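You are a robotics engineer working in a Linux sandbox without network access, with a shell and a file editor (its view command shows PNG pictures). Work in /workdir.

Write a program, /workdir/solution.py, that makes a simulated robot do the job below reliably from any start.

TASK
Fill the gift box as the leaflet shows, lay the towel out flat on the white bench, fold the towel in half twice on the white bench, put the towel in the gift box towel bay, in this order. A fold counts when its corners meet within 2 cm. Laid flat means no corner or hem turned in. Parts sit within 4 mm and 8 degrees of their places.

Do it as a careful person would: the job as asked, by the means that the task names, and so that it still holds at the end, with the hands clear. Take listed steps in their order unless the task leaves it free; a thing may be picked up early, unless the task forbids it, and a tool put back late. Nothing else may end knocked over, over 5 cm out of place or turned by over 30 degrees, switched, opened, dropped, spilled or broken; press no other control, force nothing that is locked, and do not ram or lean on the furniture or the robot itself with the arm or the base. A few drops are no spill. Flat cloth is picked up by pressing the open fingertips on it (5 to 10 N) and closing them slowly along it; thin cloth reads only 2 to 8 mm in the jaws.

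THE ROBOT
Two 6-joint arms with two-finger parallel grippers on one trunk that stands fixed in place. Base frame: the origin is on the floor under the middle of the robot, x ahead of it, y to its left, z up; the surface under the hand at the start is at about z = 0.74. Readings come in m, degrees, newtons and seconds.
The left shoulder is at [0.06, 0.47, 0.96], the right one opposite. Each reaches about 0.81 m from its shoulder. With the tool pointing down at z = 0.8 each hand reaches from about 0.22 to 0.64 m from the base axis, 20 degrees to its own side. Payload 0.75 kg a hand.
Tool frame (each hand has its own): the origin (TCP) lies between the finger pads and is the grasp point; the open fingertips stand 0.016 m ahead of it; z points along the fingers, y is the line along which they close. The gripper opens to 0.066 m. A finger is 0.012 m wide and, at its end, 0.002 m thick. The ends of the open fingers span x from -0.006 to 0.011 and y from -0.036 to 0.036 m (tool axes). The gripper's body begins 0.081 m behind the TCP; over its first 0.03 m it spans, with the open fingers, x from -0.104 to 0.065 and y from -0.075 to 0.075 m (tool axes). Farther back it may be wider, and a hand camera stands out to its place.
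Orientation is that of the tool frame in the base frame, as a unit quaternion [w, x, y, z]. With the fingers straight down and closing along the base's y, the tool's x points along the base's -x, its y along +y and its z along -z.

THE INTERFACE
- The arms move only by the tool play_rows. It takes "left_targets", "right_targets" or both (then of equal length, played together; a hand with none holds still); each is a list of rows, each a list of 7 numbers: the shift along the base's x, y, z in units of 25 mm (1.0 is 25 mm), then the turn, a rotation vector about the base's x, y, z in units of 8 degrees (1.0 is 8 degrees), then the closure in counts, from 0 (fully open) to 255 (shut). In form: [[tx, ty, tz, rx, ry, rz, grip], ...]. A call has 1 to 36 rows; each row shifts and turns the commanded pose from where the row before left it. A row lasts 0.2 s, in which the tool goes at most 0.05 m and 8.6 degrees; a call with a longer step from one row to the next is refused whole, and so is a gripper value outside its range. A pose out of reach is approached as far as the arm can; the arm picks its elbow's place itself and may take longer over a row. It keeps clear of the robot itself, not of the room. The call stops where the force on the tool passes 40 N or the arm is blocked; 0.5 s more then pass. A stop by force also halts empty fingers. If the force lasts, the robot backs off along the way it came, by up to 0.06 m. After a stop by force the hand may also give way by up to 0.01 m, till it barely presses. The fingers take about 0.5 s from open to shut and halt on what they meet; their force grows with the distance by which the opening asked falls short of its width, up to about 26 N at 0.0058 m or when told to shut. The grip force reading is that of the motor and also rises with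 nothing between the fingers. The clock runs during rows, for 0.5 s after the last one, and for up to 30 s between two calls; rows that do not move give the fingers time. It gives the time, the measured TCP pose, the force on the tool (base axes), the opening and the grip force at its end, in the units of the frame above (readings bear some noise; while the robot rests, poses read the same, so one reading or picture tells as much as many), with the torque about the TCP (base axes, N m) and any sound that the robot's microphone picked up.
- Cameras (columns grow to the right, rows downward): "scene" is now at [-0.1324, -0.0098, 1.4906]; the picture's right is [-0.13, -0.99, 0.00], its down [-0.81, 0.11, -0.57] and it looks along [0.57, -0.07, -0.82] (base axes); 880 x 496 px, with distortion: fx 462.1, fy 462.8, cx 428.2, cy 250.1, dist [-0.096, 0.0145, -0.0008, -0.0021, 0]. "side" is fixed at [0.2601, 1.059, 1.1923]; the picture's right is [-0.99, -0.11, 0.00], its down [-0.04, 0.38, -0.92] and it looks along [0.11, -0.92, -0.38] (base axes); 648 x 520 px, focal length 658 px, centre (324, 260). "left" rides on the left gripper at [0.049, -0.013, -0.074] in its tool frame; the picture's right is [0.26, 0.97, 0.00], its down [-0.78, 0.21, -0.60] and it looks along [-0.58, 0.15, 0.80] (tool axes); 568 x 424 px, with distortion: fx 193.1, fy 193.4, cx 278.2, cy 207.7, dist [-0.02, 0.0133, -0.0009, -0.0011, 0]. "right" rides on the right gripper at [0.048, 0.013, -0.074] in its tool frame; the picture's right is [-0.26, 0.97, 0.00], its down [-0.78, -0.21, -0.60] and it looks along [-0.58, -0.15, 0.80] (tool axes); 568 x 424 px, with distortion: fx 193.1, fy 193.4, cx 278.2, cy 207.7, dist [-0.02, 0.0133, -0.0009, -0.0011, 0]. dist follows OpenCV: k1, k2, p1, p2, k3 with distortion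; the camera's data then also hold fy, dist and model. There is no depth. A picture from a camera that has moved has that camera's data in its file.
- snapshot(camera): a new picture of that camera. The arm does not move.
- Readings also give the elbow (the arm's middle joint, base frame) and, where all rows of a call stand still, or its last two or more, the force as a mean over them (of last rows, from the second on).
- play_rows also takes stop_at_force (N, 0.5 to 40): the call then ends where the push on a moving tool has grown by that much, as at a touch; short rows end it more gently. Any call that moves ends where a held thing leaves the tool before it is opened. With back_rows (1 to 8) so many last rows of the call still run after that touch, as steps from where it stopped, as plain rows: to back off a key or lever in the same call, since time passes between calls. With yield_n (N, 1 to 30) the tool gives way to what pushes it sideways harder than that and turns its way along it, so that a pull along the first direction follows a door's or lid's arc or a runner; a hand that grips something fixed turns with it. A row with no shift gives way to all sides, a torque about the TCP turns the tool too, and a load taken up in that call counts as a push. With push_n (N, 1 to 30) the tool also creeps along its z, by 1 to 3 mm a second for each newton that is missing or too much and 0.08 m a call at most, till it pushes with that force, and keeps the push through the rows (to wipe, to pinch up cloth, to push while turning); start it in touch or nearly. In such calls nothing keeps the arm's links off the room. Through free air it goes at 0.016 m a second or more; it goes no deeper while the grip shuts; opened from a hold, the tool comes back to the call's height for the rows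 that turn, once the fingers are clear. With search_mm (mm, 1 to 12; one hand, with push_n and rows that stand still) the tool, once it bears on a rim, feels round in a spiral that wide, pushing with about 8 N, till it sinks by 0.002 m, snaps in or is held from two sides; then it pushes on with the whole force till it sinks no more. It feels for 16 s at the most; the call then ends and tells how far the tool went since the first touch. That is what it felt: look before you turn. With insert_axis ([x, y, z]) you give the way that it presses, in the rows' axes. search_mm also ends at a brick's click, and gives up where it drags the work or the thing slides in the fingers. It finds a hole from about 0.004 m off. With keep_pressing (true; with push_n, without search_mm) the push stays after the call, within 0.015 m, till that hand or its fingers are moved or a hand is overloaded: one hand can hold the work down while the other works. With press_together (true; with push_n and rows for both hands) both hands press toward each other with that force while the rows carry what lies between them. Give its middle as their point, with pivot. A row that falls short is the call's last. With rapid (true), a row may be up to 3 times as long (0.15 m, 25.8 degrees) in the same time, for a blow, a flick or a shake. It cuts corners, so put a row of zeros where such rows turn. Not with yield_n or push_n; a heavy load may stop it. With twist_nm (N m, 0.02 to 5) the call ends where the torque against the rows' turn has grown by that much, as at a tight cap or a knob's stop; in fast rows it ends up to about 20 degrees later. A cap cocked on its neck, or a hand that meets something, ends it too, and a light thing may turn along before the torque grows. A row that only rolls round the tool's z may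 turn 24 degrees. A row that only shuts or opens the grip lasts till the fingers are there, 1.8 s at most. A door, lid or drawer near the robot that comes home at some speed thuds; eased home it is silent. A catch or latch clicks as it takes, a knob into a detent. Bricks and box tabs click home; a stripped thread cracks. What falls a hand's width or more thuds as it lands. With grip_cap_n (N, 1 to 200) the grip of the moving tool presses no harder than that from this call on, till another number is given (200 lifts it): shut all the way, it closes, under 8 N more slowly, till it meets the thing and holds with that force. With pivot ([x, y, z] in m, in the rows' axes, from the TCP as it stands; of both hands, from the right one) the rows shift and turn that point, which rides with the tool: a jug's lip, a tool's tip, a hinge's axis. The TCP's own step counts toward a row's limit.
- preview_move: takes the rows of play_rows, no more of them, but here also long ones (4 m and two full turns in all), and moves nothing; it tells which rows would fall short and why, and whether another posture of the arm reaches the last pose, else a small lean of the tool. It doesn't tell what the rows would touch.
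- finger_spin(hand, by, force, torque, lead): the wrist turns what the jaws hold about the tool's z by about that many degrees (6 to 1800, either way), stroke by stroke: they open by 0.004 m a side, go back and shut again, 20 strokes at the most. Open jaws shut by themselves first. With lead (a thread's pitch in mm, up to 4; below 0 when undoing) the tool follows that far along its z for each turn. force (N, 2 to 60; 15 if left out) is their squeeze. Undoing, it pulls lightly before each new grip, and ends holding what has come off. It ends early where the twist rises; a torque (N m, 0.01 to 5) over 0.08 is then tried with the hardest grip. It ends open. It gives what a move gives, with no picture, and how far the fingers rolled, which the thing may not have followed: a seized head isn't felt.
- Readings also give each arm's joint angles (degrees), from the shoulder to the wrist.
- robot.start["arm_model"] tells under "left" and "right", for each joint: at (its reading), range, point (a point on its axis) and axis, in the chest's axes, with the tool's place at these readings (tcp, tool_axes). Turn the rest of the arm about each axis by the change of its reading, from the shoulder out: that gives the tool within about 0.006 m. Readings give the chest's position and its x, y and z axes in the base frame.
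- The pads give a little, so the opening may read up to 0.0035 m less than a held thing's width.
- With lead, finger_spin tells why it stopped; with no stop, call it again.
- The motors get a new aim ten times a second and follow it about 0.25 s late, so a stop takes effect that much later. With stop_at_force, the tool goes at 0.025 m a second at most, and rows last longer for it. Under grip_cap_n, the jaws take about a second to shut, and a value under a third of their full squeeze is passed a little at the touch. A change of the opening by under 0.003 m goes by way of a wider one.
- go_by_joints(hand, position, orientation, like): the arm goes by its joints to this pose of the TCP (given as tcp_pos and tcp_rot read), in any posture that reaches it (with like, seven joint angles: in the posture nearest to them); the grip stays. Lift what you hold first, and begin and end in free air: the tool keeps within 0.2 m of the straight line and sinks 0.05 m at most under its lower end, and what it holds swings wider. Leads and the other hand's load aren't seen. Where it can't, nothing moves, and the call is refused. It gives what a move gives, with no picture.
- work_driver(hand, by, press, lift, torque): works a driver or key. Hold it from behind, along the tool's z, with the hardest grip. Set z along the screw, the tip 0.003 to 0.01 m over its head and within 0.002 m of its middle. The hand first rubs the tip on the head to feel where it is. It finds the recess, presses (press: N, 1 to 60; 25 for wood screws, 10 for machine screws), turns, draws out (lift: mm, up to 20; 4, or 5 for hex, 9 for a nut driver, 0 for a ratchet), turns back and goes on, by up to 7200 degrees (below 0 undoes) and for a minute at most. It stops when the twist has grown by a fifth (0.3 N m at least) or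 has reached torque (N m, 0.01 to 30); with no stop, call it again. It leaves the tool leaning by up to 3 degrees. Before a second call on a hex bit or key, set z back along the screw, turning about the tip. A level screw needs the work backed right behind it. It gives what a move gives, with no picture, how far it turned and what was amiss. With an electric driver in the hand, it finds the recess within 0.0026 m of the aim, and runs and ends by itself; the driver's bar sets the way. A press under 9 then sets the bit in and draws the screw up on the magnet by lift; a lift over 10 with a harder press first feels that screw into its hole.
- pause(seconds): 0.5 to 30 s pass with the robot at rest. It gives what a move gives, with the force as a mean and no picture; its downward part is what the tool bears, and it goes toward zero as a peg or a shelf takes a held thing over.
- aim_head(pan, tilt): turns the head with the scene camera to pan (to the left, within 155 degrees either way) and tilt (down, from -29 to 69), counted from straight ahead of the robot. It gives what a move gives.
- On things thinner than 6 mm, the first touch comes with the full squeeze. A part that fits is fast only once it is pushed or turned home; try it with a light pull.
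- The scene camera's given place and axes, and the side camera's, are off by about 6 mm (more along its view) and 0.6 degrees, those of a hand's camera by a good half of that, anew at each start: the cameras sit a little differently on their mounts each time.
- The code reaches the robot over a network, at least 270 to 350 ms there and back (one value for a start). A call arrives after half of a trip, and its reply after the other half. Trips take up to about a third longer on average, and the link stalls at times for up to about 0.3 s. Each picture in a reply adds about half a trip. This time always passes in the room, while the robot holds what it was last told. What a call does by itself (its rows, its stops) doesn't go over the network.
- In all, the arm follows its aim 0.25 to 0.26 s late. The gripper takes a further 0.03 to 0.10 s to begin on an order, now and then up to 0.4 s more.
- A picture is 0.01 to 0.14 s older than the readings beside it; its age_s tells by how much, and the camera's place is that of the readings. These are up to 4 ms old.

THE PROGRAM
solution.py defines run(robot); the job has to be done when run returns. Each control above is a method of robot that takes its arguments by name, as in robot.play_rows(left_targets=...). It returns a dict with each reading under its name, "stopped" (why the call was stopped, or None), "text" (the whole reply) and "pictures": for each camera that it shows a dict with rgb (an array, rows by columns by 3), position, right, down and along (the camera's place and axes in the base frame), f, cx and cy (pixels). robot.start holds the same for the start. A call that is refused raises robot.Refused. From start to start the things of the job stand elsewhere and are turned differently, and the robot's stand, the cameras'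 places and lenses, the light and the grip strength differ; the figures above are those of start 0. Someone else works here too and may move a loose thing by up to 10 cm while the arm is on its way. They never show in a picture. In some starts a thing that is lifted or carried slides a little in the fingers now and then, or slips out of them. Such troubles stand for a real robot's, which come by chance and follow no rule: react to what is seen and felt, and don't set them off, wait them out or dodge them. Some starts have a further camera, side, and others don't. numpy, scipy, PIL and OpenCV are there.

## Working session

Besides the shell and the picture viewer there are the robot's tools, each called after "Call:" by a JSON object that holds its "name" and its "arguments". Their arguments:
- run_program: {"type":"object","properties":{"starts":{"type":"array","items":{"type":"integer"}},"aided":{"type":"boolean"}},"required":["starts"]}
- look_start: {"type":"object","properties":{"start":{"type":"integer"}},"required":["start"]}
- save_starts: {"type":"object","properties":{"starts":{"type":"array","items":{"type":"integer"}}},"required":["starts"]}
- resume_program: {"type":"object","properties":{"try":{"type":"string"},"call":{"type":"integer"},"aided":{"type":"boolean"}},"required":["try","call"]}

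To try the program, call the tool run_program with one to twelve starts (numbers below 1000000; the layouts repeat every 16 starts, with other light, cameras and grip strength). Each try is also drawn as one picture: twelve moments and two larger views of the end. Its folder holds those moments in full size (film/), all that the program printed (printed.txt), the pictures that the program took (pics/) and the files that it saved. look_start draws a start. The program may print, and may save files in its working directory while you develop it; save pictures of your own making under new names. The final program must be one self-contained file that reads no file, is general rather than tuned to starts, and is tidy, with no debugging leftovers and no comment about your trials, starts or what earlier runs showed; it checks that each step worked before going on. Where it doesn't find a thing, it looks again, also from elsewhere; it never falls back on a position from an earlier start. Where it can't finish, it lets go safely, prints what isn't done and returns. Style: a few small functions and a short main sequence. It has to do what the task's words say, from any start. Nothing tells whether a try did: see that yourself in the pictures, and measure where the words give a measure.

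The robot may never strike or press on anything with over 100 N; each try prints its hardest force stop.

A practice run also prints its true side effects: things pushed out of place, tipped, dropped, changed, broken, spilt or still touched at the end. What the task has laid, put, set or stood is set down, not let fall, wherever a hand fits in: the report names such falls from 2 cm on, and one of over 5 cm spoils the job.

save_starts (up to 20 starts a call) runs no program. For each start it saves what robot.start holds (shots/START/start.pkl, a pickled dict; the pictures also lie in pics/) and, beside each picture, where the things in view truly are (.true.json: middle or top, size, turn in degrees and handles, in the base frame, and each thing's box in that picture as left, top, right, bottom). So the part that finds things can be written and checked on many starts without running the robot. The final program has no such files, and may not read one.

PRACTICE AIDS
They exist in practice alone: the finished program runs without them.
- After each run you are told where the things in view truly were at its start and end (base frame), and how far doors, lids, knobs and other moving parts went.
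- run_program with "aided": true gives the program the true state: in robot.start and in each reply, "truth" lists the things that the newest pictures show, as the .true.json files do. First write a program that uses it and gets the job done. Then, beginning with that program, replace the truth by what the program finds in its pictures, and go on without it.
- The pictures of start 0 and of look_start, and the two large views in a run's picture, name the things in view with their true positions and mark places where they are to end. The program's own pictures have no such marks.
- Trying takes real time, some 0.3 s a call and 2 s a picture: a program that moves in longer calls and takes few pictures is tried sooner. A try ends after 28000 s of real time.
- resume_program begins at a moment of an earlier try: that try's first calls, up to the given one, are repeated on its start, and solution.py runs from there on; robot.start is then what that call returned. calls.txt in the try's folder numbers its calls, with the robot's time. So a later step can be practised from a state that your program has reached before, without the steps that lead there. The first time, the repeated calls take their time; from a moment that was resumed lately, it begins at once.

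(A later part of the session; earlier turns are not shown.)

```bash
cd /workdir; for f in runs/043_*/printed.txt; do echo "=== $f"; grep "DROPPED\|GAVE\|^relay\|^[a-z ]*: \|stopped\|SLID\|^end\|sought\|stood\|packed\|FAR\|Error\|silh\|raised" $f | grep -v "dropped" | sed "s/'name': '[a-z ]*', //; s/'size': \[[^]]*\], //; s/, 'foot_top_z.*//; s/array//g; s/('truth', //" | cut -c1-170; done
```

```text
=== runs/043_start13/printed.txt
relay body wash bottle left 10 [ 0.3   -0.065  0.74 ]
  stood [ 0.3   -0.067  0.74 ] ([ -50.4, -389.5,   -5. ]), 1)
DROPPED body wash bottle bench [ 0.3   -0.115  0.74 ]
  silhouette 4.8
  sought [ 0.302 -0.103] (([ 0.325, -0.102,  0.756]), ([ 0.905,  0.424, -0.043])) {'centre': [0.323, -0.109, 0.755], 'yaw': 115.0, 'tilt': 90
relay body wash bottle right 90 [ 0.341 -0.065  0.755]
  stood [ 0.34  -0.062  0.755] ([ -53.9, -393.5,  -31. ]), 89)
relay body wash bottle right -46 [ 0.3   -0.065  0.74 ]
  stood [ 0.3   -0.064  0.74 ] ([ -51.7, -393.2,   -4. ]), 4)
  held [ 1.5  -0.02] 0.61 0.49 SLID ([-6.3,  2.6, 32. ]), 0)
  packed body wash bottle 0.38 0.34 ([-29.4,  -0.1,  -9. ]), 90)
pack part: the body wash bottle does not seem to sit in its pocket
  silhouette 6.7
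  sought [ 0.408 -0.44 ] (([ 0.415, -0.438,  0.776]), ([ 0.943,  0.32 , -0.094])) {'centre': [0.407, -0.447, 0.777], 'yaw': 109.0, 'tilt': 90
pack part: neither hand has a way to take the body wash bottle
  silhouette 4.6
  sought [ 0.408 -0.44 ] (([ 0.415, -0.439,  0.776]), ([ 0.943,  0.323, -0.084])) {'centre': [0.407, -0.447, 0.777], 'yaw': 109.0, 'tilt': 90
pack part: neither hand has a way to take the body wash bottle
  silhouette 4.7
  sought [ 0.408 -0.44 ] (([ 0.415, -0.439,  0.776]), ([ 0.94 ,  0.327, -0.095])) {'centre': [0.407, -0.447, 0.777], 'yaw': 109.0, 'tilt': 90
pack part: neither hand has a way to take the body wash bottle
GAVE UP gave up on the step 'pack part'
DROPPED shampoo bottle insert [ 0.399 -0.341  0.74 ]
  silhouette 26.0
  sought [ 0.425 -0.363] (([ 0.396, -0.342,  0.803]), ([-0.064,  0.019,  0.998])) {'centre': [0.39, -0.349, 0.803], 'yaw': 152.0, 'tilt': 0
relay shampoo bottle right 0 [0.38 0.   0.74]
  stood [0.381 0.003 0.74 ] ([-146.2, -487.2,   -5. ]), 2)
  packed shampoo bottle 0.65 0.44 ([-1.5,  0.4, -1. ]), 1)
DROPPED bath salt jar insert [ 0.44  -0.509  0.739]
  silhouette 26.5
  sought [ 0.47  -0.538] (([ 0.44 , -0.511,  0.79 ]), ([-0.127,  0.219,  0.968])) {'centre': [0.432, -0.516, 0.788], 'yaw': 169.0, 'tilt': 0
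relay bath salt jar right 0 [0.38 0.   0.74]
  stood [0.381 0.005 0.74 ] ([-128.2, -510.9,   -3. ]), 8)
pack part: the gift box is not where it was seen
  stood [0.382 0.001 0.74 ] ([-119.4, -522.3,   -5. ]), 1)
  silhouette 4.8
  sought [0.39 0.  ] (([0.381, 0.001, 0.767]), ([-0.035, -0.064,  0.997])) {'centre': [0.382, -0.008, 0.766], 'yaw': 158.0, 'tilt': 0
  packed bath salt jar 0.71 0.53 ([ 0.9, -0.8, -1. ]), 0)
end t=777.7 real=898
=== runs/043_start14/printed.txt
relay body wash bottle left 0 [0.36  0.025 0.74 ]
  stood [0.359 0.023 0.74 ] ([-391.9,  212. ,   -5. ]), 0)
DROPPED body wash bottle bench [ 0.36  -0.025  0.74 ]
  silhouette 3.8
  sought [ 0.408 -0.042] (([ 0.417, -0.019,  0.756]), ([ 0.365, -0.93 ,  0.034])) {'centre': [0.415, -0.018, 0.755], 'yaw': -157.0, 'tilt': 90
pack part: neither hand has a way to take the body wash bottle
  silhouette 3.8
  sought [ 0.408 -0.042] (([ 0.416, -0.019,  0.757]), ([ 0.349, -0.935,  0.062])) {'centre': [0.415, -0.018, 0.755], 'yaw': -157.0, 'tilt': 90
pack part: neither hand has a way to take the body wash bottle
  silhouette 3.6
  sought [ 0.408 -0.042] (([ 0.417, -0.018,  0.756]), ([ 0.368, -0.929,  0.036])) {'centre': [0.415, -0.018, 0.755], 'yaw': -157.0, 'tilt': 90
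pack part: neither hand has a way to take the body wash bottle
  silhouette 4.4
  sought [ 0.408 -0.042] (([ 0.416, -0.019,  0.756]), ([ 0.357, -0.933,  0.048])) {'centre': [0.415, -0.018, 0.755], 'yaw': -157.0, 'tilt': 90
pack part: neither hand has a way to take the body wash bottle
GAVE UP gave up on the step 'pack part'
pack part: neither hand has a way to take the shampoo bottle
  silhouette 3.0
  sought [0.47  0.255] (([0.466, 0.249, 0.781]), ([-0.005, -0.   ,  1.   ])) {'centre': [0.46, 0.252, 0.781], 'yaw': 139.0, 'tilt': 0
pack part: neither hand has a way to take the shampoo bottle
  silhouette 2.7
  sought [0.47  0.255] (([0.466, 0.249, 0.781]), ([-0.007,  0.002,  1.   ])) {'centre': [0.46, 0.252, 0.781], 'yaw': 139.0, 'tilt': 0
pack part: neither hand has a way to take the shampoo bottle
  silhouette 2.6
  sought [0.47  0.255] (([0.466, 0.249, 0.781]), ([-0.009, -0.002,  1.   ])) {'centre': [0.46, 0.252, 0.781], 'yaw': 139.0, 'tilt': 0
pack part: neither hand has a way to take the shampoo bottle
  silhouette 3.1
  sought [0.47  0.255] (([0.466, 0.249, 0.78 ]), ([-0.007, -0.001,  1.   ])) {'centre': [0.46, 0.252, 0.781], 'yaw': 139.0, 'tilt': 0
pack part: neither hand has a way to take the shampoo bottle
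GAVE UP gave up on the step 'pack part'
DROPPED bath salt jar bay [ 0.485 -0.248  0.74 ]
  silhouette 38.9
  sought [ 0.505 -0.255] (([ 0.49 , -0.248,  0.77 ]), ([-0.249,  0.053,  0.967])) {'centre': [0.486, -0.244, 0.77], 'yaw': 50.0, 'tilt': 0
relay bath salt jar right 10 [0.367 0.027 0.74 ]
  stood [0.369 0.03  0.74 ] ([-316.6,  164.5,   -2. ]), 10)
  packed bath salt jar 0.69 0.44 ([ 0.6,  0.5, -1. ]), 0)
end t=358.8 real=395
=== runs/043_start15/printed.txt
DROPPED body wash bottle bench [ 0.355 -0.05   0.74 ]
  silhouette 1.9
  sought [ 0.32  -0.055] (([ 0.339, -0.058,  0.756]), ([-0.857, -0.514,  0.038])) {'centre': [0.345, -0.051, 0.755], 'yaw': -58.0, 'tilt': 90
relay body wash bottle right 70 [0.355 0.    0.74 ]
  held [-3.    -0.005] 0.64 0.41 SLID ([  12.7, -299.4,    9. ]), 1)
  stood [0.356 0.    0.74 ] ([  13.5, -301.5,   -5. ]), 2)
  packed body wash bottle 0.62 0.39 ([-1. ,  0.7, -1. ]), 0)
pack part: a pose is out of the right arm's reach
  stood [0.361 0.    0.74 ] ([  11.3, -365.3,   -5. ]), 1)
  silhouette 1.4
  sought [0.375 0.   ] (([ 0.361, -0.001,  0.782]), ([-0.013, -0.016,  1.   ])) {'centre': [0.366, 0.006, 0.781], 'yaw': -88.0, 'tilt': 0
  packed shampoo bottle 0.67 0.47 ([ 1.4, -0.2, -1. ]), 0)
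DROPPED hand cream jar wall [ 0.509 -0.243  0.739]
  raised 0.41814013889857704
  sought [ 0.54 -0.24] (([ 0.54 , -0.24 ,  0.768]), ([0., 0., 1.])) {'centre': [0.554, -0.232, 0.765], 'yaw': 96.0, 'tilt': 90
relay hand cream jar right 0 [0.36 0.   0.74]
  stood [0.361 0.001 0.74 ] ([  73.7, -277.7,   -7. ]), 90)
pack part: the hand cream jar is not where it was seen
  raised 0.4105938805474175
  sought [0.353 0.007] (([ 0.359, -0.002,  0.763]), ([0., 0., 1.])) {'centre': [0.369, 0.011, 0.761], 'yaw': 150.0, 'tilt': 90
pack part: the hand cream jar is not where it was seen
  raised 0.40044048854282926
  sought [0.353 0.007] (([ 0.362, -0.005,  0.763]), ([0., 0., 1.])) {'centre': [0.369, 0.011, 0.761], 'yaw': 150.0, 'tilt': 90
pack part: the hand cream jar is not where it was seen
  raised 0.4295694865877666
  sought [0.353 0.01 ] (([ 0.362, -0.002,  0.763]), ([0., 0., 1.])) {'centre': [0.369, 0.011, 0.761], 'yaw': 150.0, 'tilt': 90
pack part: the hand cream jar is not where it was seen
GAVE UP gave up on the step 'pack part'
end t=417.3 real=448
=== runs/043_start19/printed.txt
relay body wash bottle left 40 [0.32  0.027 0.74 ]
  stood [0.321 0.027 0.74 ] ([  35.1, -440.5,   -4. ]), 1)
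pack part: a pose is out of the right arm's reach
  stood [0.321 0.029 0.74 ] ([  37.1, -440.7,   -5. ]), 1)
  silhouette 2.7
  sought [0.333 0.03 ] (([0.32 , 0.028, 0.78 ]), ([-0.011,  0.008,  1.   ])) {'centre': [0.318, 0.03, 0.781], 'yaw': -42.0, 'tilt': 0
  FAR [0.088] 74
pack part: an arm did not get where it was sent
  silhouette 4.2
  sought [0.333 0.03 ] (([0.32 , 0.028, 0.78 ]), ([-0.008,  0.003,  1.   ])) {'centre': [0.318, 0.03, 0.781], 'yaw': -42.0, 'tilt': 0
  FAR [0.087] 81
pack part: an arm did not get where it was sent
  silhouette 2.6
  sought [0.333 0.03 ] (([0.32 , 0.028, 0.78 ]), ([-0.011,  0.01 ,  1.   ])) {'centre': [0.318, 0.03, 0.781], 'yaw': -42.0, 'tilt': 0
  FAR [0.087] 88
pack part: an arm did not get where it was sent
  silhouette 2.1
  sought [0.333 0.03 ] (([0.32 , 0.028, 0.78 ]), ([-0.011,  0.013,  1.   ])) {'centre': [0.318, 0.03, 0.781], 'yaw': -42.0, 'tilt': 0
  FAR [0.086] 95
pack part: an arm did not get where it was sent
GAVE UP gave up on the step 'pack part'
relay shampoo bottle left 10 [0.408 0.    0.74 ]
  stood [0.408 0.001 0.74 ] ([ -46.7, -467.8,   -5. ]), 0)
DROPPED shampoo bottle insert [ 0.471 -0.429  0.74 ]
  silhouette 4.3
  sought [ 0.482 -0.5  ] (([ 0.472, -0.47 ,  0.776]), ([ 0.064, -0.885,  0.462])) {'centre': [0.473, -0.468, 0.776], 'yaw': -159.0, 'tilt': 64
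relay shampoo bottle right 10 [0.408 0.    0.74 ]
  held [-7.5   -0.019] 0.68 0.55 SLID ([ -46.4, -464.8,   14. ]), 2)
  stood [ 0.407 -0.001  0.74 ] ([ -46.3, -463.8,    9. ]), 9)
  packed shampoo bottle 0.7 0.41 ([ 0.3, -1.1, -1. ]), 0)
relay candle tin left 10 [0.408 0.    0.74 ]
  stood [ 0.407 -0.001  0.74 ] ([  20.5, -287.7,   -5. ]), 0)
DROPPED candle tin bay [ 0.602 -0.285  0.739]
  silhouette 25.9
  sought [ 0.615 -0.293] (([ 0.6  , -0.284,  0.766]), ([-0.118, -0.124,  0.985])) {'centre': [0.598, -0.283, 0.765], 'yaw': -24.0, 'tilt': 0
relay candle tin right 10 [0.408 0.    0.74 ]
  stood [0.411 0.005 0.74 ] ([  17.1, -291.3,   -2. ]), 8)
  packed candle tin 0.81 0.49 ([-1.5,  0.2, -1. ]), 0)
end t=501.7 real=540
=== runs/043_start22/printed.txt
relay body wash bottle left 10 [ 0.297 -0.025  0.74 ]
  held [ 0.    -0.004] 0.83 0.7 SLID ([205.1,  82. ,  21. ]), 1)
  stood [ 0.297 -0.023  0.74 ] ([205.8,  80.8,  -3. ]), 1)
DROPPED body wash bottle bench [ 0.297 -0.075  0.74 ]
  silhouette 1.5
  sought [ 0.282 -0.078] (([ 0.308, -0.06 ,  0.756]), ([ 0.676,  0.735, -0.063])) {'centre': [0.312, -0.063, 0.755], 'yaw': 137.0, 'tilt': 90
relay body wash bottle left 58 [ 0.297 -0.025  0.74 ]
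   [call 68 stopped: stopped in row 9 (left hand): the held thing left the tool; the commanded pose is now the  ]
pack part: the move was stopped (stopped in row 9 (left hand): the held thing left the tool; the commanded pose is now the measured one)
  silhouette 3.1
  sought [ 0.277 -0.057] (([ 0.3  , -0.051,  0.755]), ([ 0.74 ,  0.67 , -0.052])) {'centre': [0.304, -0.054, 0.755], 'yaw': 132.0, 'tilt': 90
relay body wash bottle left 58 [ 0.297 -0.025  0.74 ]
  stood [ 0.299 -0.027  0.74 ] ([204.6,  80.1,  -4. ]), 3)
  held [ 1.5   -0.004] 0.73 0.64 SLID ([-2.8, -0.9, 47. ]), 1)
  packed body wash bottle 0.65 0.38 ([-0.6, -0.5, -1. ]), 0)
relay shampoo bottle left 0 [ 0.297 -0.025  0.74 ]
  held [ 0.   -0.01] 0.76 0.54 SLID ([206.4,  20.7,   4. ]), 1)
  stood [ 0.298 -0.026  0.74 ] ([205.8,  18.8,  -5. ]), 1)
DROPPED shampoo bottle insert [ 0.451 -0.222  0.74 ]
  silhouette 6.7
  sought [ 0.487 -0.255] (([ 0.489, -0.237,  0.777]), ([-0.11 ,  0.931,  0.349])) {'centre': [0.493, -0.238, 0.776], 'yaw': -159.0, 'tilt': 73
relay shampoo bottle right 70 [ 0.297 -0.025  0.74 ]
  FAR [0.019] 169
  FAR [0.024] 170
  FAR [0.024] 171
  stood [ 0.303 -0.031  0.74 ] ([198.4,  14.7,  17. ]), 5)
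pack part: the shampoo bottle is not where it was seen
  sought [ 0.451 -0.224] None {'centre': [0.12, -0.046, 0.155], 'yaw': 71.0, 'tilt': 90
  sought [ 0.375 -0.218] None {'centre': [0.12, -0.046, 0.155], 'yaw': 71.0, 'tilt': 90
pack part: the shampoo bottle is not to be seen
  sought [ 0.451 -0.224] None {'centre': [0.12, -0.046, 0.155], 'yaw': 71.0, 'tilt': 90
  sought [ 0.375 -0.218] None {'centre': [0.12, -0.046, 0.155], 'yaw': 71.0, 'tilt': 90
pack part: the shampoo bottle is not to be seen
  sought [ 0.451 -0.224] None {'centre': [0.12, -0.046, 0.155], 'yaw': 71.0, 'tilt': 90
  sought [ 0.375 -0.218] None {'centre': [0.12, -0.046, 0.155], 'yaw': 71.0, 'tilt': 90
pack part: the shampoo bottle is not to be seen
GAVE UP gave up on the step 'pack part'
DROPPED bath salt jar insert [ 0.44  -0.222  0.74 ]
  silhouette 12.9
  sought [ 0.463 -0.255] (([ 0.446, -0.243,  0.784]), ([ 0.113, -0.992, -0.051])) {'centre': [0.449, -0.245, 0.783], 'yaw': 5.0, 'tilt': 90
relay bath salt jar right 40 [ 0.297 -0.025  0.74 ]
  stood [ 0.3   -0.022  0.74 ] ([273. ,  23.9,  -4. ]), 4)
  packed bath salt jar 0.78 0.55 ([-0.4, -0.7, -1. ]), 0)
end t=546.4 real=594
=== runs/043_start26/printed.txt
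DROPPED body wash bottle bench [ 0.285 -0.015  0.74 ]
  silhouette 3.6
  sought [0.27  0.042] (([0.291, 0.05 , 0.755]), ([ 0.677,  0.736, -0.   ])) {'centre': [0.292, 0.047, 0.755], 'yaw': 136.0, 'tilt': 90
relay body wash bottle left -90 [ 0.326 -0.03   0.755]
  stood [ 0.324 -0.032  0.755] ([  66.7, -386.2,  -31. ]), 91)
relay body wash bottle left -90 [ 0.326 -0.03   0.755]
  stood [ 0.326 -0.033  0.755] ([  64.5, -384.4,  -31. ]), 90)
relay body wash bottle left -90 [ 0.326 -0.03   0.755]
  stood [ 0.326 -0.031  0.755] ([  65.7, -386.3,  -30. ]), 90)
pack part: the right hand has no way to take the body wash bottle
  silhouette 2.2
  sought [ 0.28  -0.037] (([ 0.285, -0.037,  0.754]), ([-1.   , -0.011,  0.004])) {'centre': [0.286, -0.041, 0.755], 'yaw': -91.0, 'tilt': 90
relay body wash bottle left -90 [ 0.326 -0.03   0.755]
  stood [ 0.327 -0.032  0.755] ([  64.6, -385.4,  -31. ]), 90)
relay body wash bottle left -90 [ 0.326 -0.03   0.755]
  stood [ 0.326 -0.032  0.755] ([  64.7, -386.4,  -31. ]), 90)
relay body wash bottle left -90 [ 0.326 -0.03   0.755]
  stood [ 0.325 -0.031  0.755] ([  65.7, -386.3,  -31. ]), 90)
pack part: the right hand has no way to take the body wash bottle
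  silhouette 2.0
  sought [ 0.27  -0.035] (([ 0.285, -0.036,  0.755]), ([-0.999, -0.04 ,  0.014])) {'centre': [0.285, -0.04, 0.755], 'yaw': -90.0, 'tilt': 90
relay body wash bottle left -90 [ 0.326 -0.03   0.755]
  stood [ 0.327 -0.031  0.755] ([  65.7, -386.3,  -31. ]), 91)
relay body wash bottle left -90 [ 0.326 -0.03   0.755]
  stood [ 0.326 -0.031  0.755] ([  66.8, -387.2,  -31. ]), 90)
relay body wash bottle left -90 [ 0.326 -0.03   0.755]
  stood [ 0.325 -0.031  0.755] ([  67.7, -386.1,  -31. ]), 90)
pack part: the right hand has no way to take the body wash bottle
  silhouette 2.5
  sought [ 0.26 -0.03] (([ 0.283, -0.032,  0.755]), ([-1.   ,  0.015,  0.025])) {'centre': [0.283, -0.036, 0.755], 'yaw': -93.0, 'tilt': 90
relay body wash bottle left -90 [ 0.326 -0.03   0.755]
  stood [ 0.326 -0.031  0.755] ([  65.7, -386.3,  -31. ]), 92)
relay body wash bottle left -90 [ 0.326 -0.03   0.755]
  stood [ 0.326 -0.032  0.755] ([  61.5, -383.7,  -31. ]), 90)
relay body wash bottle left -90 [ 0.326 -0.03   0.755]
  stood [ 0.326 -0.032  0.755] ([  60.5, -383.7,  -31. ]), 91)
pack part: the right hand has no way to take the body wash bottle
GAVE UP gave up on the step 'pack part'
  silhouette 7.6
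  sought [ 0.295 -0.095] (([ 0.312, -0.103,  0.755]), ([ 0.3  , -0.954, -0.018])) {'centre': [0.31, -0.108, 0.755], 'yaw': 16.0, 'tilt': 90
pack part: neither hand has a way to take the shampoo bottle
  silhouette 8.5
  sought [ 0.295 -0.095] (([ 0.312, -0.103,  0.755]), ([ 0.304, -0.953, -0.022])) {'centre': [0.31, -0.108, 0.755], 'yaw': 16.0, 'tilt': 90
pack part: neither hand has a way to take the shampoo bottle
  silhouette 8.7
  sought [ 0.295 -0.095] (([ 0.312, -0.103,  0.755]), ([ 0.304, -0.952, -0.026])) {'centre': [0.31, -0.108, 0.755], 'yaw': 16.0, 'tilt': 90
pack part: neither hand has a way to take the shampoo bottle
  silhouette 8.6
  sought [ 0.295 -0.095] (([ 0.312, -0.103,  0.755]), ([ 0.305, -0.952, -0.023])) {'centre': [0.31, -0.108, 0.755], 'yaw': 16.0, 'tilt': 90
pack part: neither hand has a way to take the shampoo bottle
  silhouette 8.7
  sought [ 0.295 -0.095] (([ 0.312, -0.103,  0.755]), ([ 0.305, -0.952, -0.03 ])) {'centre': [0.31, -0.108, 0.755], 'yaw': 16.0, 'tilt': 90
pack part: neither hand has a way to take the shampoo bottle
GAVE UP gave up on the step 'pack part'
relay candle tin left 35 [0.285 0.068 0.74 ]
  FAR [0.014] 292
  FAR [0.018] 293
  FAR [0.018] 294
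  stood [0.284 0.07  0.74 ] ([ 141.5, -371. ,   11. ]), 1)
DROPPED candle tin wall [ 0.444 -0.34   0.74 ]
  silhouette 11.8
  sought [ 0.497 -0.348] (([ 0.489, -0.345,  0.766]), ([ 0.991, -0.12 ,  0.063])) {'centre': [0.481, -0.353, 0.767], 'yaw': 85.0, 'tilt': 90
relay candle tin right 52 [0.285 0.068 0.74 ]
  stood [0.286 0.069 0.74 ] ([ 137.4, -370.3,   -4. ]), 4)
  packed candle tin 0.8 0.54 ([ 0.6,  0.1, -1. ]), 0)
end t=761.3 real=753
```

```bash
cd /workdir; wc -l src/*; cat src/00_head.py src/05_job.py src/10_geometry.py src/40_robot.py
```

```text
    11 src/00_head.py
    47 src/05_job.py
    89 src/10_geometry.py
   157 src/20_view.py
   308 src/30_things.py
   249 src/40_robot.py
   191 src/45_bench.py
   214 src/50_parts.py
   144 src/55_pack.py
   186 src/60_cloth.py
   112 src/62_room.py
   127 src/65_hang.py
    82 src/70_spread.py
   121 src/75_fold.py
    81 src/90_main.py
  2119 total
"""Fills the gift box, lays the towel flat, folds it twice and puts it in the box's towel bay."""
import functools
import itertools
import math
from dataclasses import dataclass

import cv2
import numpy as np
from scipy.optimize import least_squares
from scipy.spatial.transform import Rotation

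# ---------------------------------------------------------------- the things of the job

BENCH = 0.74
BOX_HALF, BOX_HEIGHT, BOX_WALL = (0.165, 0.133), 0.036, 0.0035
BOX_FLOOR, INSERT_TOP, DIVIDER = 0.005, 0.024, (0.0215, 0.026)
BAY_MIDDLE = np.array([-0.07, 0.0, BOX_FLOOR])
TRAY_HALF, TRAY_HEIGHT = (0.135, 0.105), 0.022
TOWEL_LENGTH, TOWEL_WIDTH, LAYER = 0.432, 0.25, 0.0028
BOX_COLOUR, TRAY_COLOUR, TOWEL_COLOUR = (1, 14, 0.38), (34, 7, 0.45), (186, 18, 0.22)


@dataclass(frozen=True)
class Kind:
    """A part: its colour, its sections (radius, from, to), the height it is held at and its pocket in the box."""
    name: str
    colour: tuple
    sections: tuple
    held_at: float
    pocket: tuple

    @property
    def radius(self):
        return self.sections[0][0]

    @property
    def height(self):
        return self.sections[-1][2]


BOTTLE = ((0.015, 0.0, 0.058), (0.0105, 0.066, 0.082))
LEAFLET = (  # in the leaflet's order; pockets in the box's axes, x from the towel bay toward the pockets
    Kind("body wash bottle", (131, 25, 0.22), BOTTLE, 0.052, (0.130, 0.031)),
    Kind("shampoo bottle", (212, 12, 0.36), BOTTLE, 0.052, (0.130, 0.093)),
    Kind("bath oil bottle", (46, 7, 0.40), BOTTLE, 0.052, (0.130, -0.093)),
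    Kind("lotion bottle", (341, 11, 0.20), BOTTLE, 0.052, (0.130, -0.031)),
    Kind("candle tin", (25, 5.5, 0.50), ((0.023, 0.0, 0.042),), 0.034, (0.062, -0.085)),
    Kind("hand cream jar", None, ((0.021, 0.0, 0.046),), 0.036, (0.062, 0.0)),
    Kind("bath salt jar", (261, 20, 0.25), ((0.021, 0.0, 0.052),), 0.042, (0.062, 0.085)),
)
CANDLE = LEAFLET[4]
POCKET_DEPTH, POCKET_PLAY, FOOT_ROUNDING = INSERT_TOP - BOX_FLOOR, 0.001, 0.0017


class Trouble(Exception):
    """A step could not be done."""


# ---------------------------------------------------------------- geometry of the arms

SIDE = {"left": 1.0, "right": -1.0}
UPPER_ARM, UPPER_ARM_BEND, FOREARM, WRIST_TO_TCP = 0.30594, 11.31, 0.3, 0.2
JOINT_RANGE = np.array([[-170, 170], [-95, 67.5], [14, 168], [-160, 160], [-98, 120], [-168, 168]])
FLANGE = np.array([[0, 0, 1.0], [0, 1, 0], [-1, 0, 0]])
UP = np.array([0, 0, 1.0])


def rot(axis, degrees):
    c, s = math.cos(math.radians(degrees)), math.sin(math.radians(degrees))
    if axis == "x":
        return np.array([[1, 0, 0], [0, c, -s], [0, s, c]])
    if axis == "y":
        return np.array([[c, 0, s], [0, 1, 0], [-s, 0, c]])
    return np.array([[c, -s, 0], [s, c, 0], [0, 0, 1]])


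def turned(rotvec_degrees):
    return cv2.Rodrigues(np.radians(np.asarray(rotvec_degrees, float)))[0]


def turn_between(a, b):
    """The rotation vector, in degrees and base axes, that takes orientation a to b."""
    return np.degrees(Rotation.from_matrix(b @ a.T).as_rotvec())


def unit(v):
    return v / np.maximum(np.linalg.norm(v, axis=-1, keepdims=True), 1e-12)


def length(v):
    return float(np.linalg.norm(v))


def bearing(v):
    return math.degrees(math.atan2(v[1], v[0]))


def wrap(degrees, period=360):
    return (degrees + period / 2) % period - period / 2


def at(xy, z):
    return np.array([xy[0], xy[1], z], float)


def tool(heading, lean=0.0, roll=0.0):
    """Fingers down, leaning toward `heading`; with no roll they close level and across it."""
    return rot("z", heading) @ rot("y", -lean) @ np.diag([-1.0, 1, -1]) @ rot("z", roll)


def shoulder(hand):
    return np.array([0.06, 0.47 * SIDE[hand], 0.96])


def forward(hand, q):
    """The tool's position and orientation at the six joint angles q."""
    mirror = -SIDE[hand]
    waist = rot("z", mirror * q[0])
    elbow = shoulder(hand) + UPPER_ARM * (waist @ rot("y", q[1] + UPPER_ARM_BEND))[:, 2]
    forearm = waist @ rot("y", q[1] + q[2] - 90)
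    flange = forearm @ rot("x", mirror * q[3]) @ rot("y", q[4]) @ rot("x", mirror * q[5])
    return elbow + FOREARM * forearm[:, 0] + WRIST_TO_TCP * flange[:, 0], flange @ FLANGE


def inverse(hand, position, orientation):
    """The joint angles for a tool pose; a pose too far away gives the stretched arm."""
    mirror = -SIDE[hand]
    wrist = position - WRIST_TO_TCP * orientation[:, 2] - shoulder(hand)
    span = min(length(wrist), UPPER_ARM + FOREARM - 1e-6)
    at_shoulder = math.acos((UPPER_ARM ** 2 + span ** 2 - FOREARM ** 2) / (2 * UPPER_ARM * span))
    at_elbow = math.acos((UPPER_ARM ** 2 + FOREARM ** 2 - span ** 2) / (2 * UPPER_ARM * FOREARM))
    lift = math.degrees(math.atan2(length(wrist[:2]), wrist[2]) - at_shoulder) - UPPER_ARM_BEND
    elbow = 180 - math.degrees(at_elbow) + UPPER_ARM_BEND
    w = (rot("z", bearing(wrist)) @ rot("y", lift + elbow - 90)).T @ orientation @ FLANGE.T
    twist, roll = bearing((-w[2, 0], w[1, 0])), bearing((w[0, 2], w[0, 1]))
    bend = math.degrees(math.acos(max(-1.0, min(1.0, w[0, 0]))))
    if abs(twist) > 90:
        twist, bend, roll = wrap(twist + 180), -bend, wrap(roll + 180)
    return np.array([mirror * bearing(wrist), lift, elbow, mirror * twist, bend, mirror * roll])


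def joint_margin(hand, position, orientation):
    """Degrees left to the nearest joint limit; below zero, the pose is out of reach."""
    q = inverse(hand, position, orientation)
    return min((q - JOINT_RANGE[:, 0]).min(), (JOINT_RANGE[:, 1] - q).min())


# ---------------------------------------------------------------- moving the robot

FULL_GAP, FINGERTIP, PAD_MIDDLE = 0.066, 0.016, 0.003
GRIPPER_BODY = np.array([*itertools.product((-0.04, 0.04), (-0.075, 0.075), [-0.081]), (0.066, 0, -0.07), (-0.104, 0, -0.081)])
PARKED = {"left": Frame(np.array([0.25, 0.62, 1.02]), tool(30)), "right": Frame(np.array([0.24, -0.66, 1.02]), tool(-30))}


class Arm:
    """One arm: its last readings, and the errors of its joints' zeros and of its camera's mount."""

    def __init__(self, hand, reply):
        self.hand, self.closure = hand, 0
        self.offsets, self.mount, self.aim = np.zeros(6), np.zeros(6), None
        self.read(reply)

    def read(self, reply):
        w, x, y, z = reply[self.hand + "_tcp_rot"]
        self.reading = Frame(np.array(reply[self.hand + "_tcp_pos"]), Rotation.from_quat([x, y, z, w]).as_matrix())
        self.joints = np.delete(reply[self.hand + "_joint angles"], 2)
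        self.gap, self.force = reply[self.hand + "_finger_gap"], np.array(reply[self.hand + "_force"])

    def corrected(self, read, joints, mount=np.zeros(6)):
        """Where a frame that rides on the gripper truly is."""
        (p, r), (true_p, true_r) = forward(self.hand, joints), forward(self.hand, joints + self.offsets)
        return Frame(true_p + true_r @ (r.T @ (read.origin - p) + mount[:3]), true_r @ turned(mount[3:]) @ r.T @ read.axes)

    @property
    def pose(self):
        return self.corrected(self.reading, self.joints)

    def solve(self, pose, twist=0.0):
        """The joint angles for a pose; of the wrist's two postures, the one whose twist is nearer to the given one."""
        q = inverse(self.hand, pose.origin, pose.axes)
        flipped = np.r_[q[:3], wrap(q[3] + 180), -q[4], wrap(q[5] + 180)]
        return min(q, flipped, key=lambda angles: abs(angles[3] - twist))

    def bend(self, pose):
        """By how many degrees the wrist is bent downward. When it is nearly straight, the arm follows badly."""
        q = self.solve(pose)
        return q[4] * math.cos(math.radians(q[3]))

    def reaches(self, pose, margin=0.0):
        """Whether the joints allow this pose, and the gripper's body keeps off the robot's own platform."""
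        x, _, z = pose.place(GRIPPER_BODY).T
        if np.any((x < np.where(z < 0.835, 0.18, 0.148) + 0.002 * margin) & (z < 0.9)):
            return False
        return joint_margin(self.hand, pose.origin, pose.axes) > margin

    def azimuth(self, position):
        return bearing(position[:2] - shoulder(self.hand)[:2])

    def between(self, a, b, share):
        """A pose on the straight way from a to b; a wide turn goes the way that the wrist allows."""
        if length(turn_between(a.axes, b.axes)) > 100:
            middle = Frame((a.origin + b.origin) / 2, forward(self.hand, (self.solve(a) + self.solve(b)) / 2)[1])
            a, b, share = (a, middle, 2 * share) if share < 0.5 else (middle, b, 2 * share - 1)
        return Frame(a.origin + share * (b.origin - a.origin), turned(share * turn_between(a.axes, b.axes)) @ a.axes)

    def softness(self, q):
        """Degrees by which each joint sags under the arm's weight, and by which friction lets it trail."""
        position, axes = forward(self.hand, q)
        reach = length((position - 0.15 * axes[:, 2] - shoulder(self.hand))[:2])
        return (np.array([0, 3.1 * reach - 0.33, 0.5, 0, 0.15, 0]),
                np.array([0.27, 0.27 + 1.1 * reach, 0.4, 0.1, 0.12, 0.25]))

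    def aims(self, poses):
        """The joint aims from here through these poses, each led by the sag and the friction to be overcome."""
        twist = self.joints[3]
        rest = self.solve(self.pose, twist) - self.offsets
        sag, band = self.softness(rest)
        lead = 0 * band if self.aim is None else np.clip(self.aim + sag - rest, -band - 0.3, band + 0.3)
        aims = [rest + lead - sag]
        for pose in poses:
            q = self.solve(pose, twist) - self.offsets
            twist = q[3] if abs(q[4]) > 4 else twist
            sag, band = self.softness(q)
            moves = np.abs(q - rest) > 0.05
            lead, rest = np.where(moves, band * np.sign(q - rest), lead), np.where(moves, q, rest)
            aims.append(q + lead - sag)
        if abs(twist) > max(155, abs(self.joints[3])):
            raise Trouble(f"the {self.hand} wrist would wind up")
        return aims

    def arc(self, start, goal):
        """Poses from start to goal with every joint turning evenly."""
        first = self.solve(start, self.joints[3])
        return [Frame(*forward(self.hand, q)) for q in np.linspace(first, self.solve(goal), 13)]


def rows_through(poses, closures):
    return [[*((b.origin - a.origin) / 0.025).tolist(), *(turn_between(a.axes, b.axes) / 8).tolist(), int(closure)]
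            for a, b, closure in zip(poses, poses[1:], closures)]


def fingertips(arm):
    return arm.pose.place([PAD_MIDDLE, 0, FINGERTIP])


def with_fingertips(tips, axes):
    return Frame(tips - axes @ [PAD_MIDDLE, 0, FINGERTIP], axes)


def reaching(arm, tips, axes):
    """The fingertips at `tips` with these axes, leaned away from the shoulder no more than the reach asks."""
    hinge = rot("z", arm.azimuth(tips) - 90)[:, 0]
    poses = (with_fingertips(tips, turned(lean * hinge) @ axes) for lean in range(0, 121, 3))
    return next((pose for pose in poses if arm.reaches(pose, 2.5)), with_fingertips(tips, axes))


def raised(arm, z):
    """The tool where it is, with the fingertips no lower than z."""
    return reaching(arm, at(fingertips(arm), max(fingertips(arm)[2], z)), arm.pose.axes)


def shifted(pose, shift):
    return Frame(pose.origin + shift, pose.axes)


def at_height(pose, z):
    return Frame(at(pose.origin, z), pose.axes)


def closure_for(gap):
    return round(255 * (1 - min(max(gap / FULL_GAP, 0), 1)))


class Robot:
    """The robot in true coordinates."""

    def __init__(self, controls):
        self.controls = controls
        self.arms = {hand: Arm(hand, controls.start) for hand in SIDE}
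        self.left, self.right = self.arms["left"], self.arms["right"]
        self.head_error = np.zeros(6)

    def other(self, arm):
        return self.left if arm is self.right else self.right

    def call(self, control, **arguments):
        reply = getattr(self.controls, control)(**arguments)
        for arm in self.arms.values():
            arm.read(reply)
        return reply["stopped"]

    def move(self, ways, speed=0.17, turn_rate=32.0, settle=0, gap=None, may_stop=False, **options):
        """Takes each arm through its list of poses, all in step. With `gap`, the fingers go there on the way."""
        ways = {arm: [arm.pose] + list(way) for arm, way in ways.items()}
        spans = np.max([[max(length(b.origin - a.origin) / speed, length(turn_between(a.axes, b.axes)) / turn_rate, 1e-3)
                         for a, b in zip(way, way[1:])] for way in ways.values()], axis=0)
        steps = np.minimum(np.arange(1, math.ceil(spans.sum() / 0.2) + 2), 2)
        clock = np.cumsum(np.minimum(steps, steps[::-1]), dtype=float)
        marks = np.interp(clock / clock[-1] * spans.sum(), np.r_[0, np.cumsum(spans)], np.arange(len(spans) + 1))
        marks = np.r_[marks, [marks[-1]] * settle]
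        plans = {}
        for arm, way in ways.items():
            legs = np.minimum(marks.astype(int), len(spans) - 1)
            poses = [arm.between(way[leg], way[leg + 1], mark - leg) for leg, mark in zip(legs, marks)]
            if not all(arm.reaches(pose, -2.4) for pose in poses[len(poses) // 4:]):
                raise Trouble(f"a pose is out of the {arm.hand} arm's reach")
            goal = arm.closure if gap is None else closure_for(gap)
            plans[arm] = arm.aims(poses), np.linspace(arm.closure, goal, len(poses) + 1)[1:].round()
        stopped = self.play(plans, **options)
        if stopped and not may_stop:
            raise Trouble(f"the move was stopped ({stopped})")
        print("  FAR", [round(length(arm.pose.origin - way[-1].origin), 3) for arm, way in ways.items()], self.controls.n) if max(length(arm.pose.origin - way[-1].origin) for arm, way in ways.items()) > 0.012 else 0  # DEBUG
        if not may_stop and any(length(arm.pose.origin - way[-1].origin) > 0.035 for arm, way in ways.items()):
            raise Trouble("an arm did not get where it was sent")

    def swing(self, goals, level=BENCH, **options):
        """Lifts the fingertips to the level, and takes the arms to these poses with every joint turning evenly."""
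        self.move({arm: arm.arc(raised(arm, level), goal) for arm, goal in goals.items()}, **options)

    def play(self, plans, **options):
        """Plays each arm's joint aims and closures, with overlong rows split; returns why it stopped, if it did."""
        rows = {arm: np.array(rows_through([Frame(*forward(arm.hand, q)) for q in aims], closures))
                for arm, (aims, closures) in plans.items()}
        sizes = [np.linalg.norm(table[:, :6].reshape(-1, 2, 3), axis=2) / (1.95, 1.05) for table in rows.values()]
        pieces = np.max(sizes, axis=(0, 2)).astype(int) + 1
        rows = {arm: [[*(row[:6] / count).tolist(), int(row[6])] for row, count in zip(table, pieces) for _ in range(count)]
                for arm, table in rows.items()}
        for first in range(0, pieces.sum(), 36):
            batch = {arm: table[first:first + 36] for arm, table in rows.items()}
            stopped = self.call("play_rows", **{arm.hand + "_targets": table for arm, table in batch.items()}, **options)
            for arm, table in batch.items():
                arm.closure, arm.aim = table[-1][6], arm.joints if stopped else plans[arm][0][-1]
            if stopped:
                return stopped
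        return None

    def grip(self, arms, gap, rows=1, **options):
        """Takes the fingers of these arms to a gap, over so many rows."""
        goal, targets = closure_for(gap), {}
        for arm in arms:
            closures = np.linspace(arm.closure, goal, rows + 1)[1:].round()
            targets[arm.hand + "_targets"] = [[0, 0, 0, 0, 0, 0, int(c)] for c in (*closures, goal)]
            arm.closure = goal
        return self.call("play_rows", **targets, **options)

    def settle_at(self, goals, tolerance=0.001, tries=4, **options):
        """Brings the arms to these poses as nearly as their friction allows."""
        for _ in range(tries):
            ways = {arm: [goal] for arm, goal in goals.items() if length(goal.origin - arm.pose.origin) > tolerance}
            if not ways:
                return
            self.move(ways, speed=0.06, **options)

    def travel(self, arm, goal, level, **options):
        """Up to the level, across, and down to the goal."""
        here = arm.pose
        way = [at_height(pose, max(level, pose.origin[2])) for pose in (here, goal)]
        self.move({arm: way + [goal]}, **options)

    def park(self, *arms):
        """Takes the arms up and out of the scene camera's view."""
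        goals = {arm: PARKED[arm.hand] for arm in arms or self.arms.values()
                 if length(arm.pose.origin - PARKED[arm.hand].origin) > 0.03}
        if goals:
            self.swing(goals, BENCH + 0.125, speed=0.2)

    def look(self, camera):
        view = View(self.controls.snapshot(camera=camera)["pictures"][camera])
        view.camera, view.joints = camera, self.arms[camera].joints if camera in self.arms else None
        return self.aligned(view)

    def aligned(self, view):
        """Gives the view its camera's true place, as far as that is known."""
        if view.camera in self.arms:
            arm = self.arms[view.camera]
            camera = arm.corrected(Frame(*view.given), view.joints, arm.mount)
        else:
            camera = Frame(*view.given).moved(self.head_error)
        view.eye, view.axes = camera.origin, camera.axes
        return view


def gripper_points(hand, gap):
    """Points on the gripper's underside and flanks, in tool axes."""
    points = []
    for back in (0, 0.008, 0.018, 0.03, 0.042, 0.055, 0.07, 0.085):
        for x in (-0.003 - 0.15 * back, 0.003, 0.008 + 0.2 * back):
            for y in np.linspace(gap / 2, gap / 2 + min(0.002 + 0.43 * back, 0.035), 3):
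                points += [(x, y, FINGERTIP - back), (x, -y, FINGERTIP - back)]
    points += itertools.product(np.linspace(-0.04, 0.04, 5), np.linspace(-0.075, 0.075, 9), [-0.081])
    points += itertools.product((-0.104, -0.08, -0.06), (-0.025, 0, 0.025), [-0.081])
    points += itertools.product((-0.04, 0.04), (-0.04, 0, 0.04), (-0.12, -0.16, -0.2))
    points += itertools.product((0.038, 0.052, 0.066), -0.013 * SIDE[hand] + np.array([-0.015, 0, 0.015]), (-0.07, -0.09))
    return np.array(points)
```

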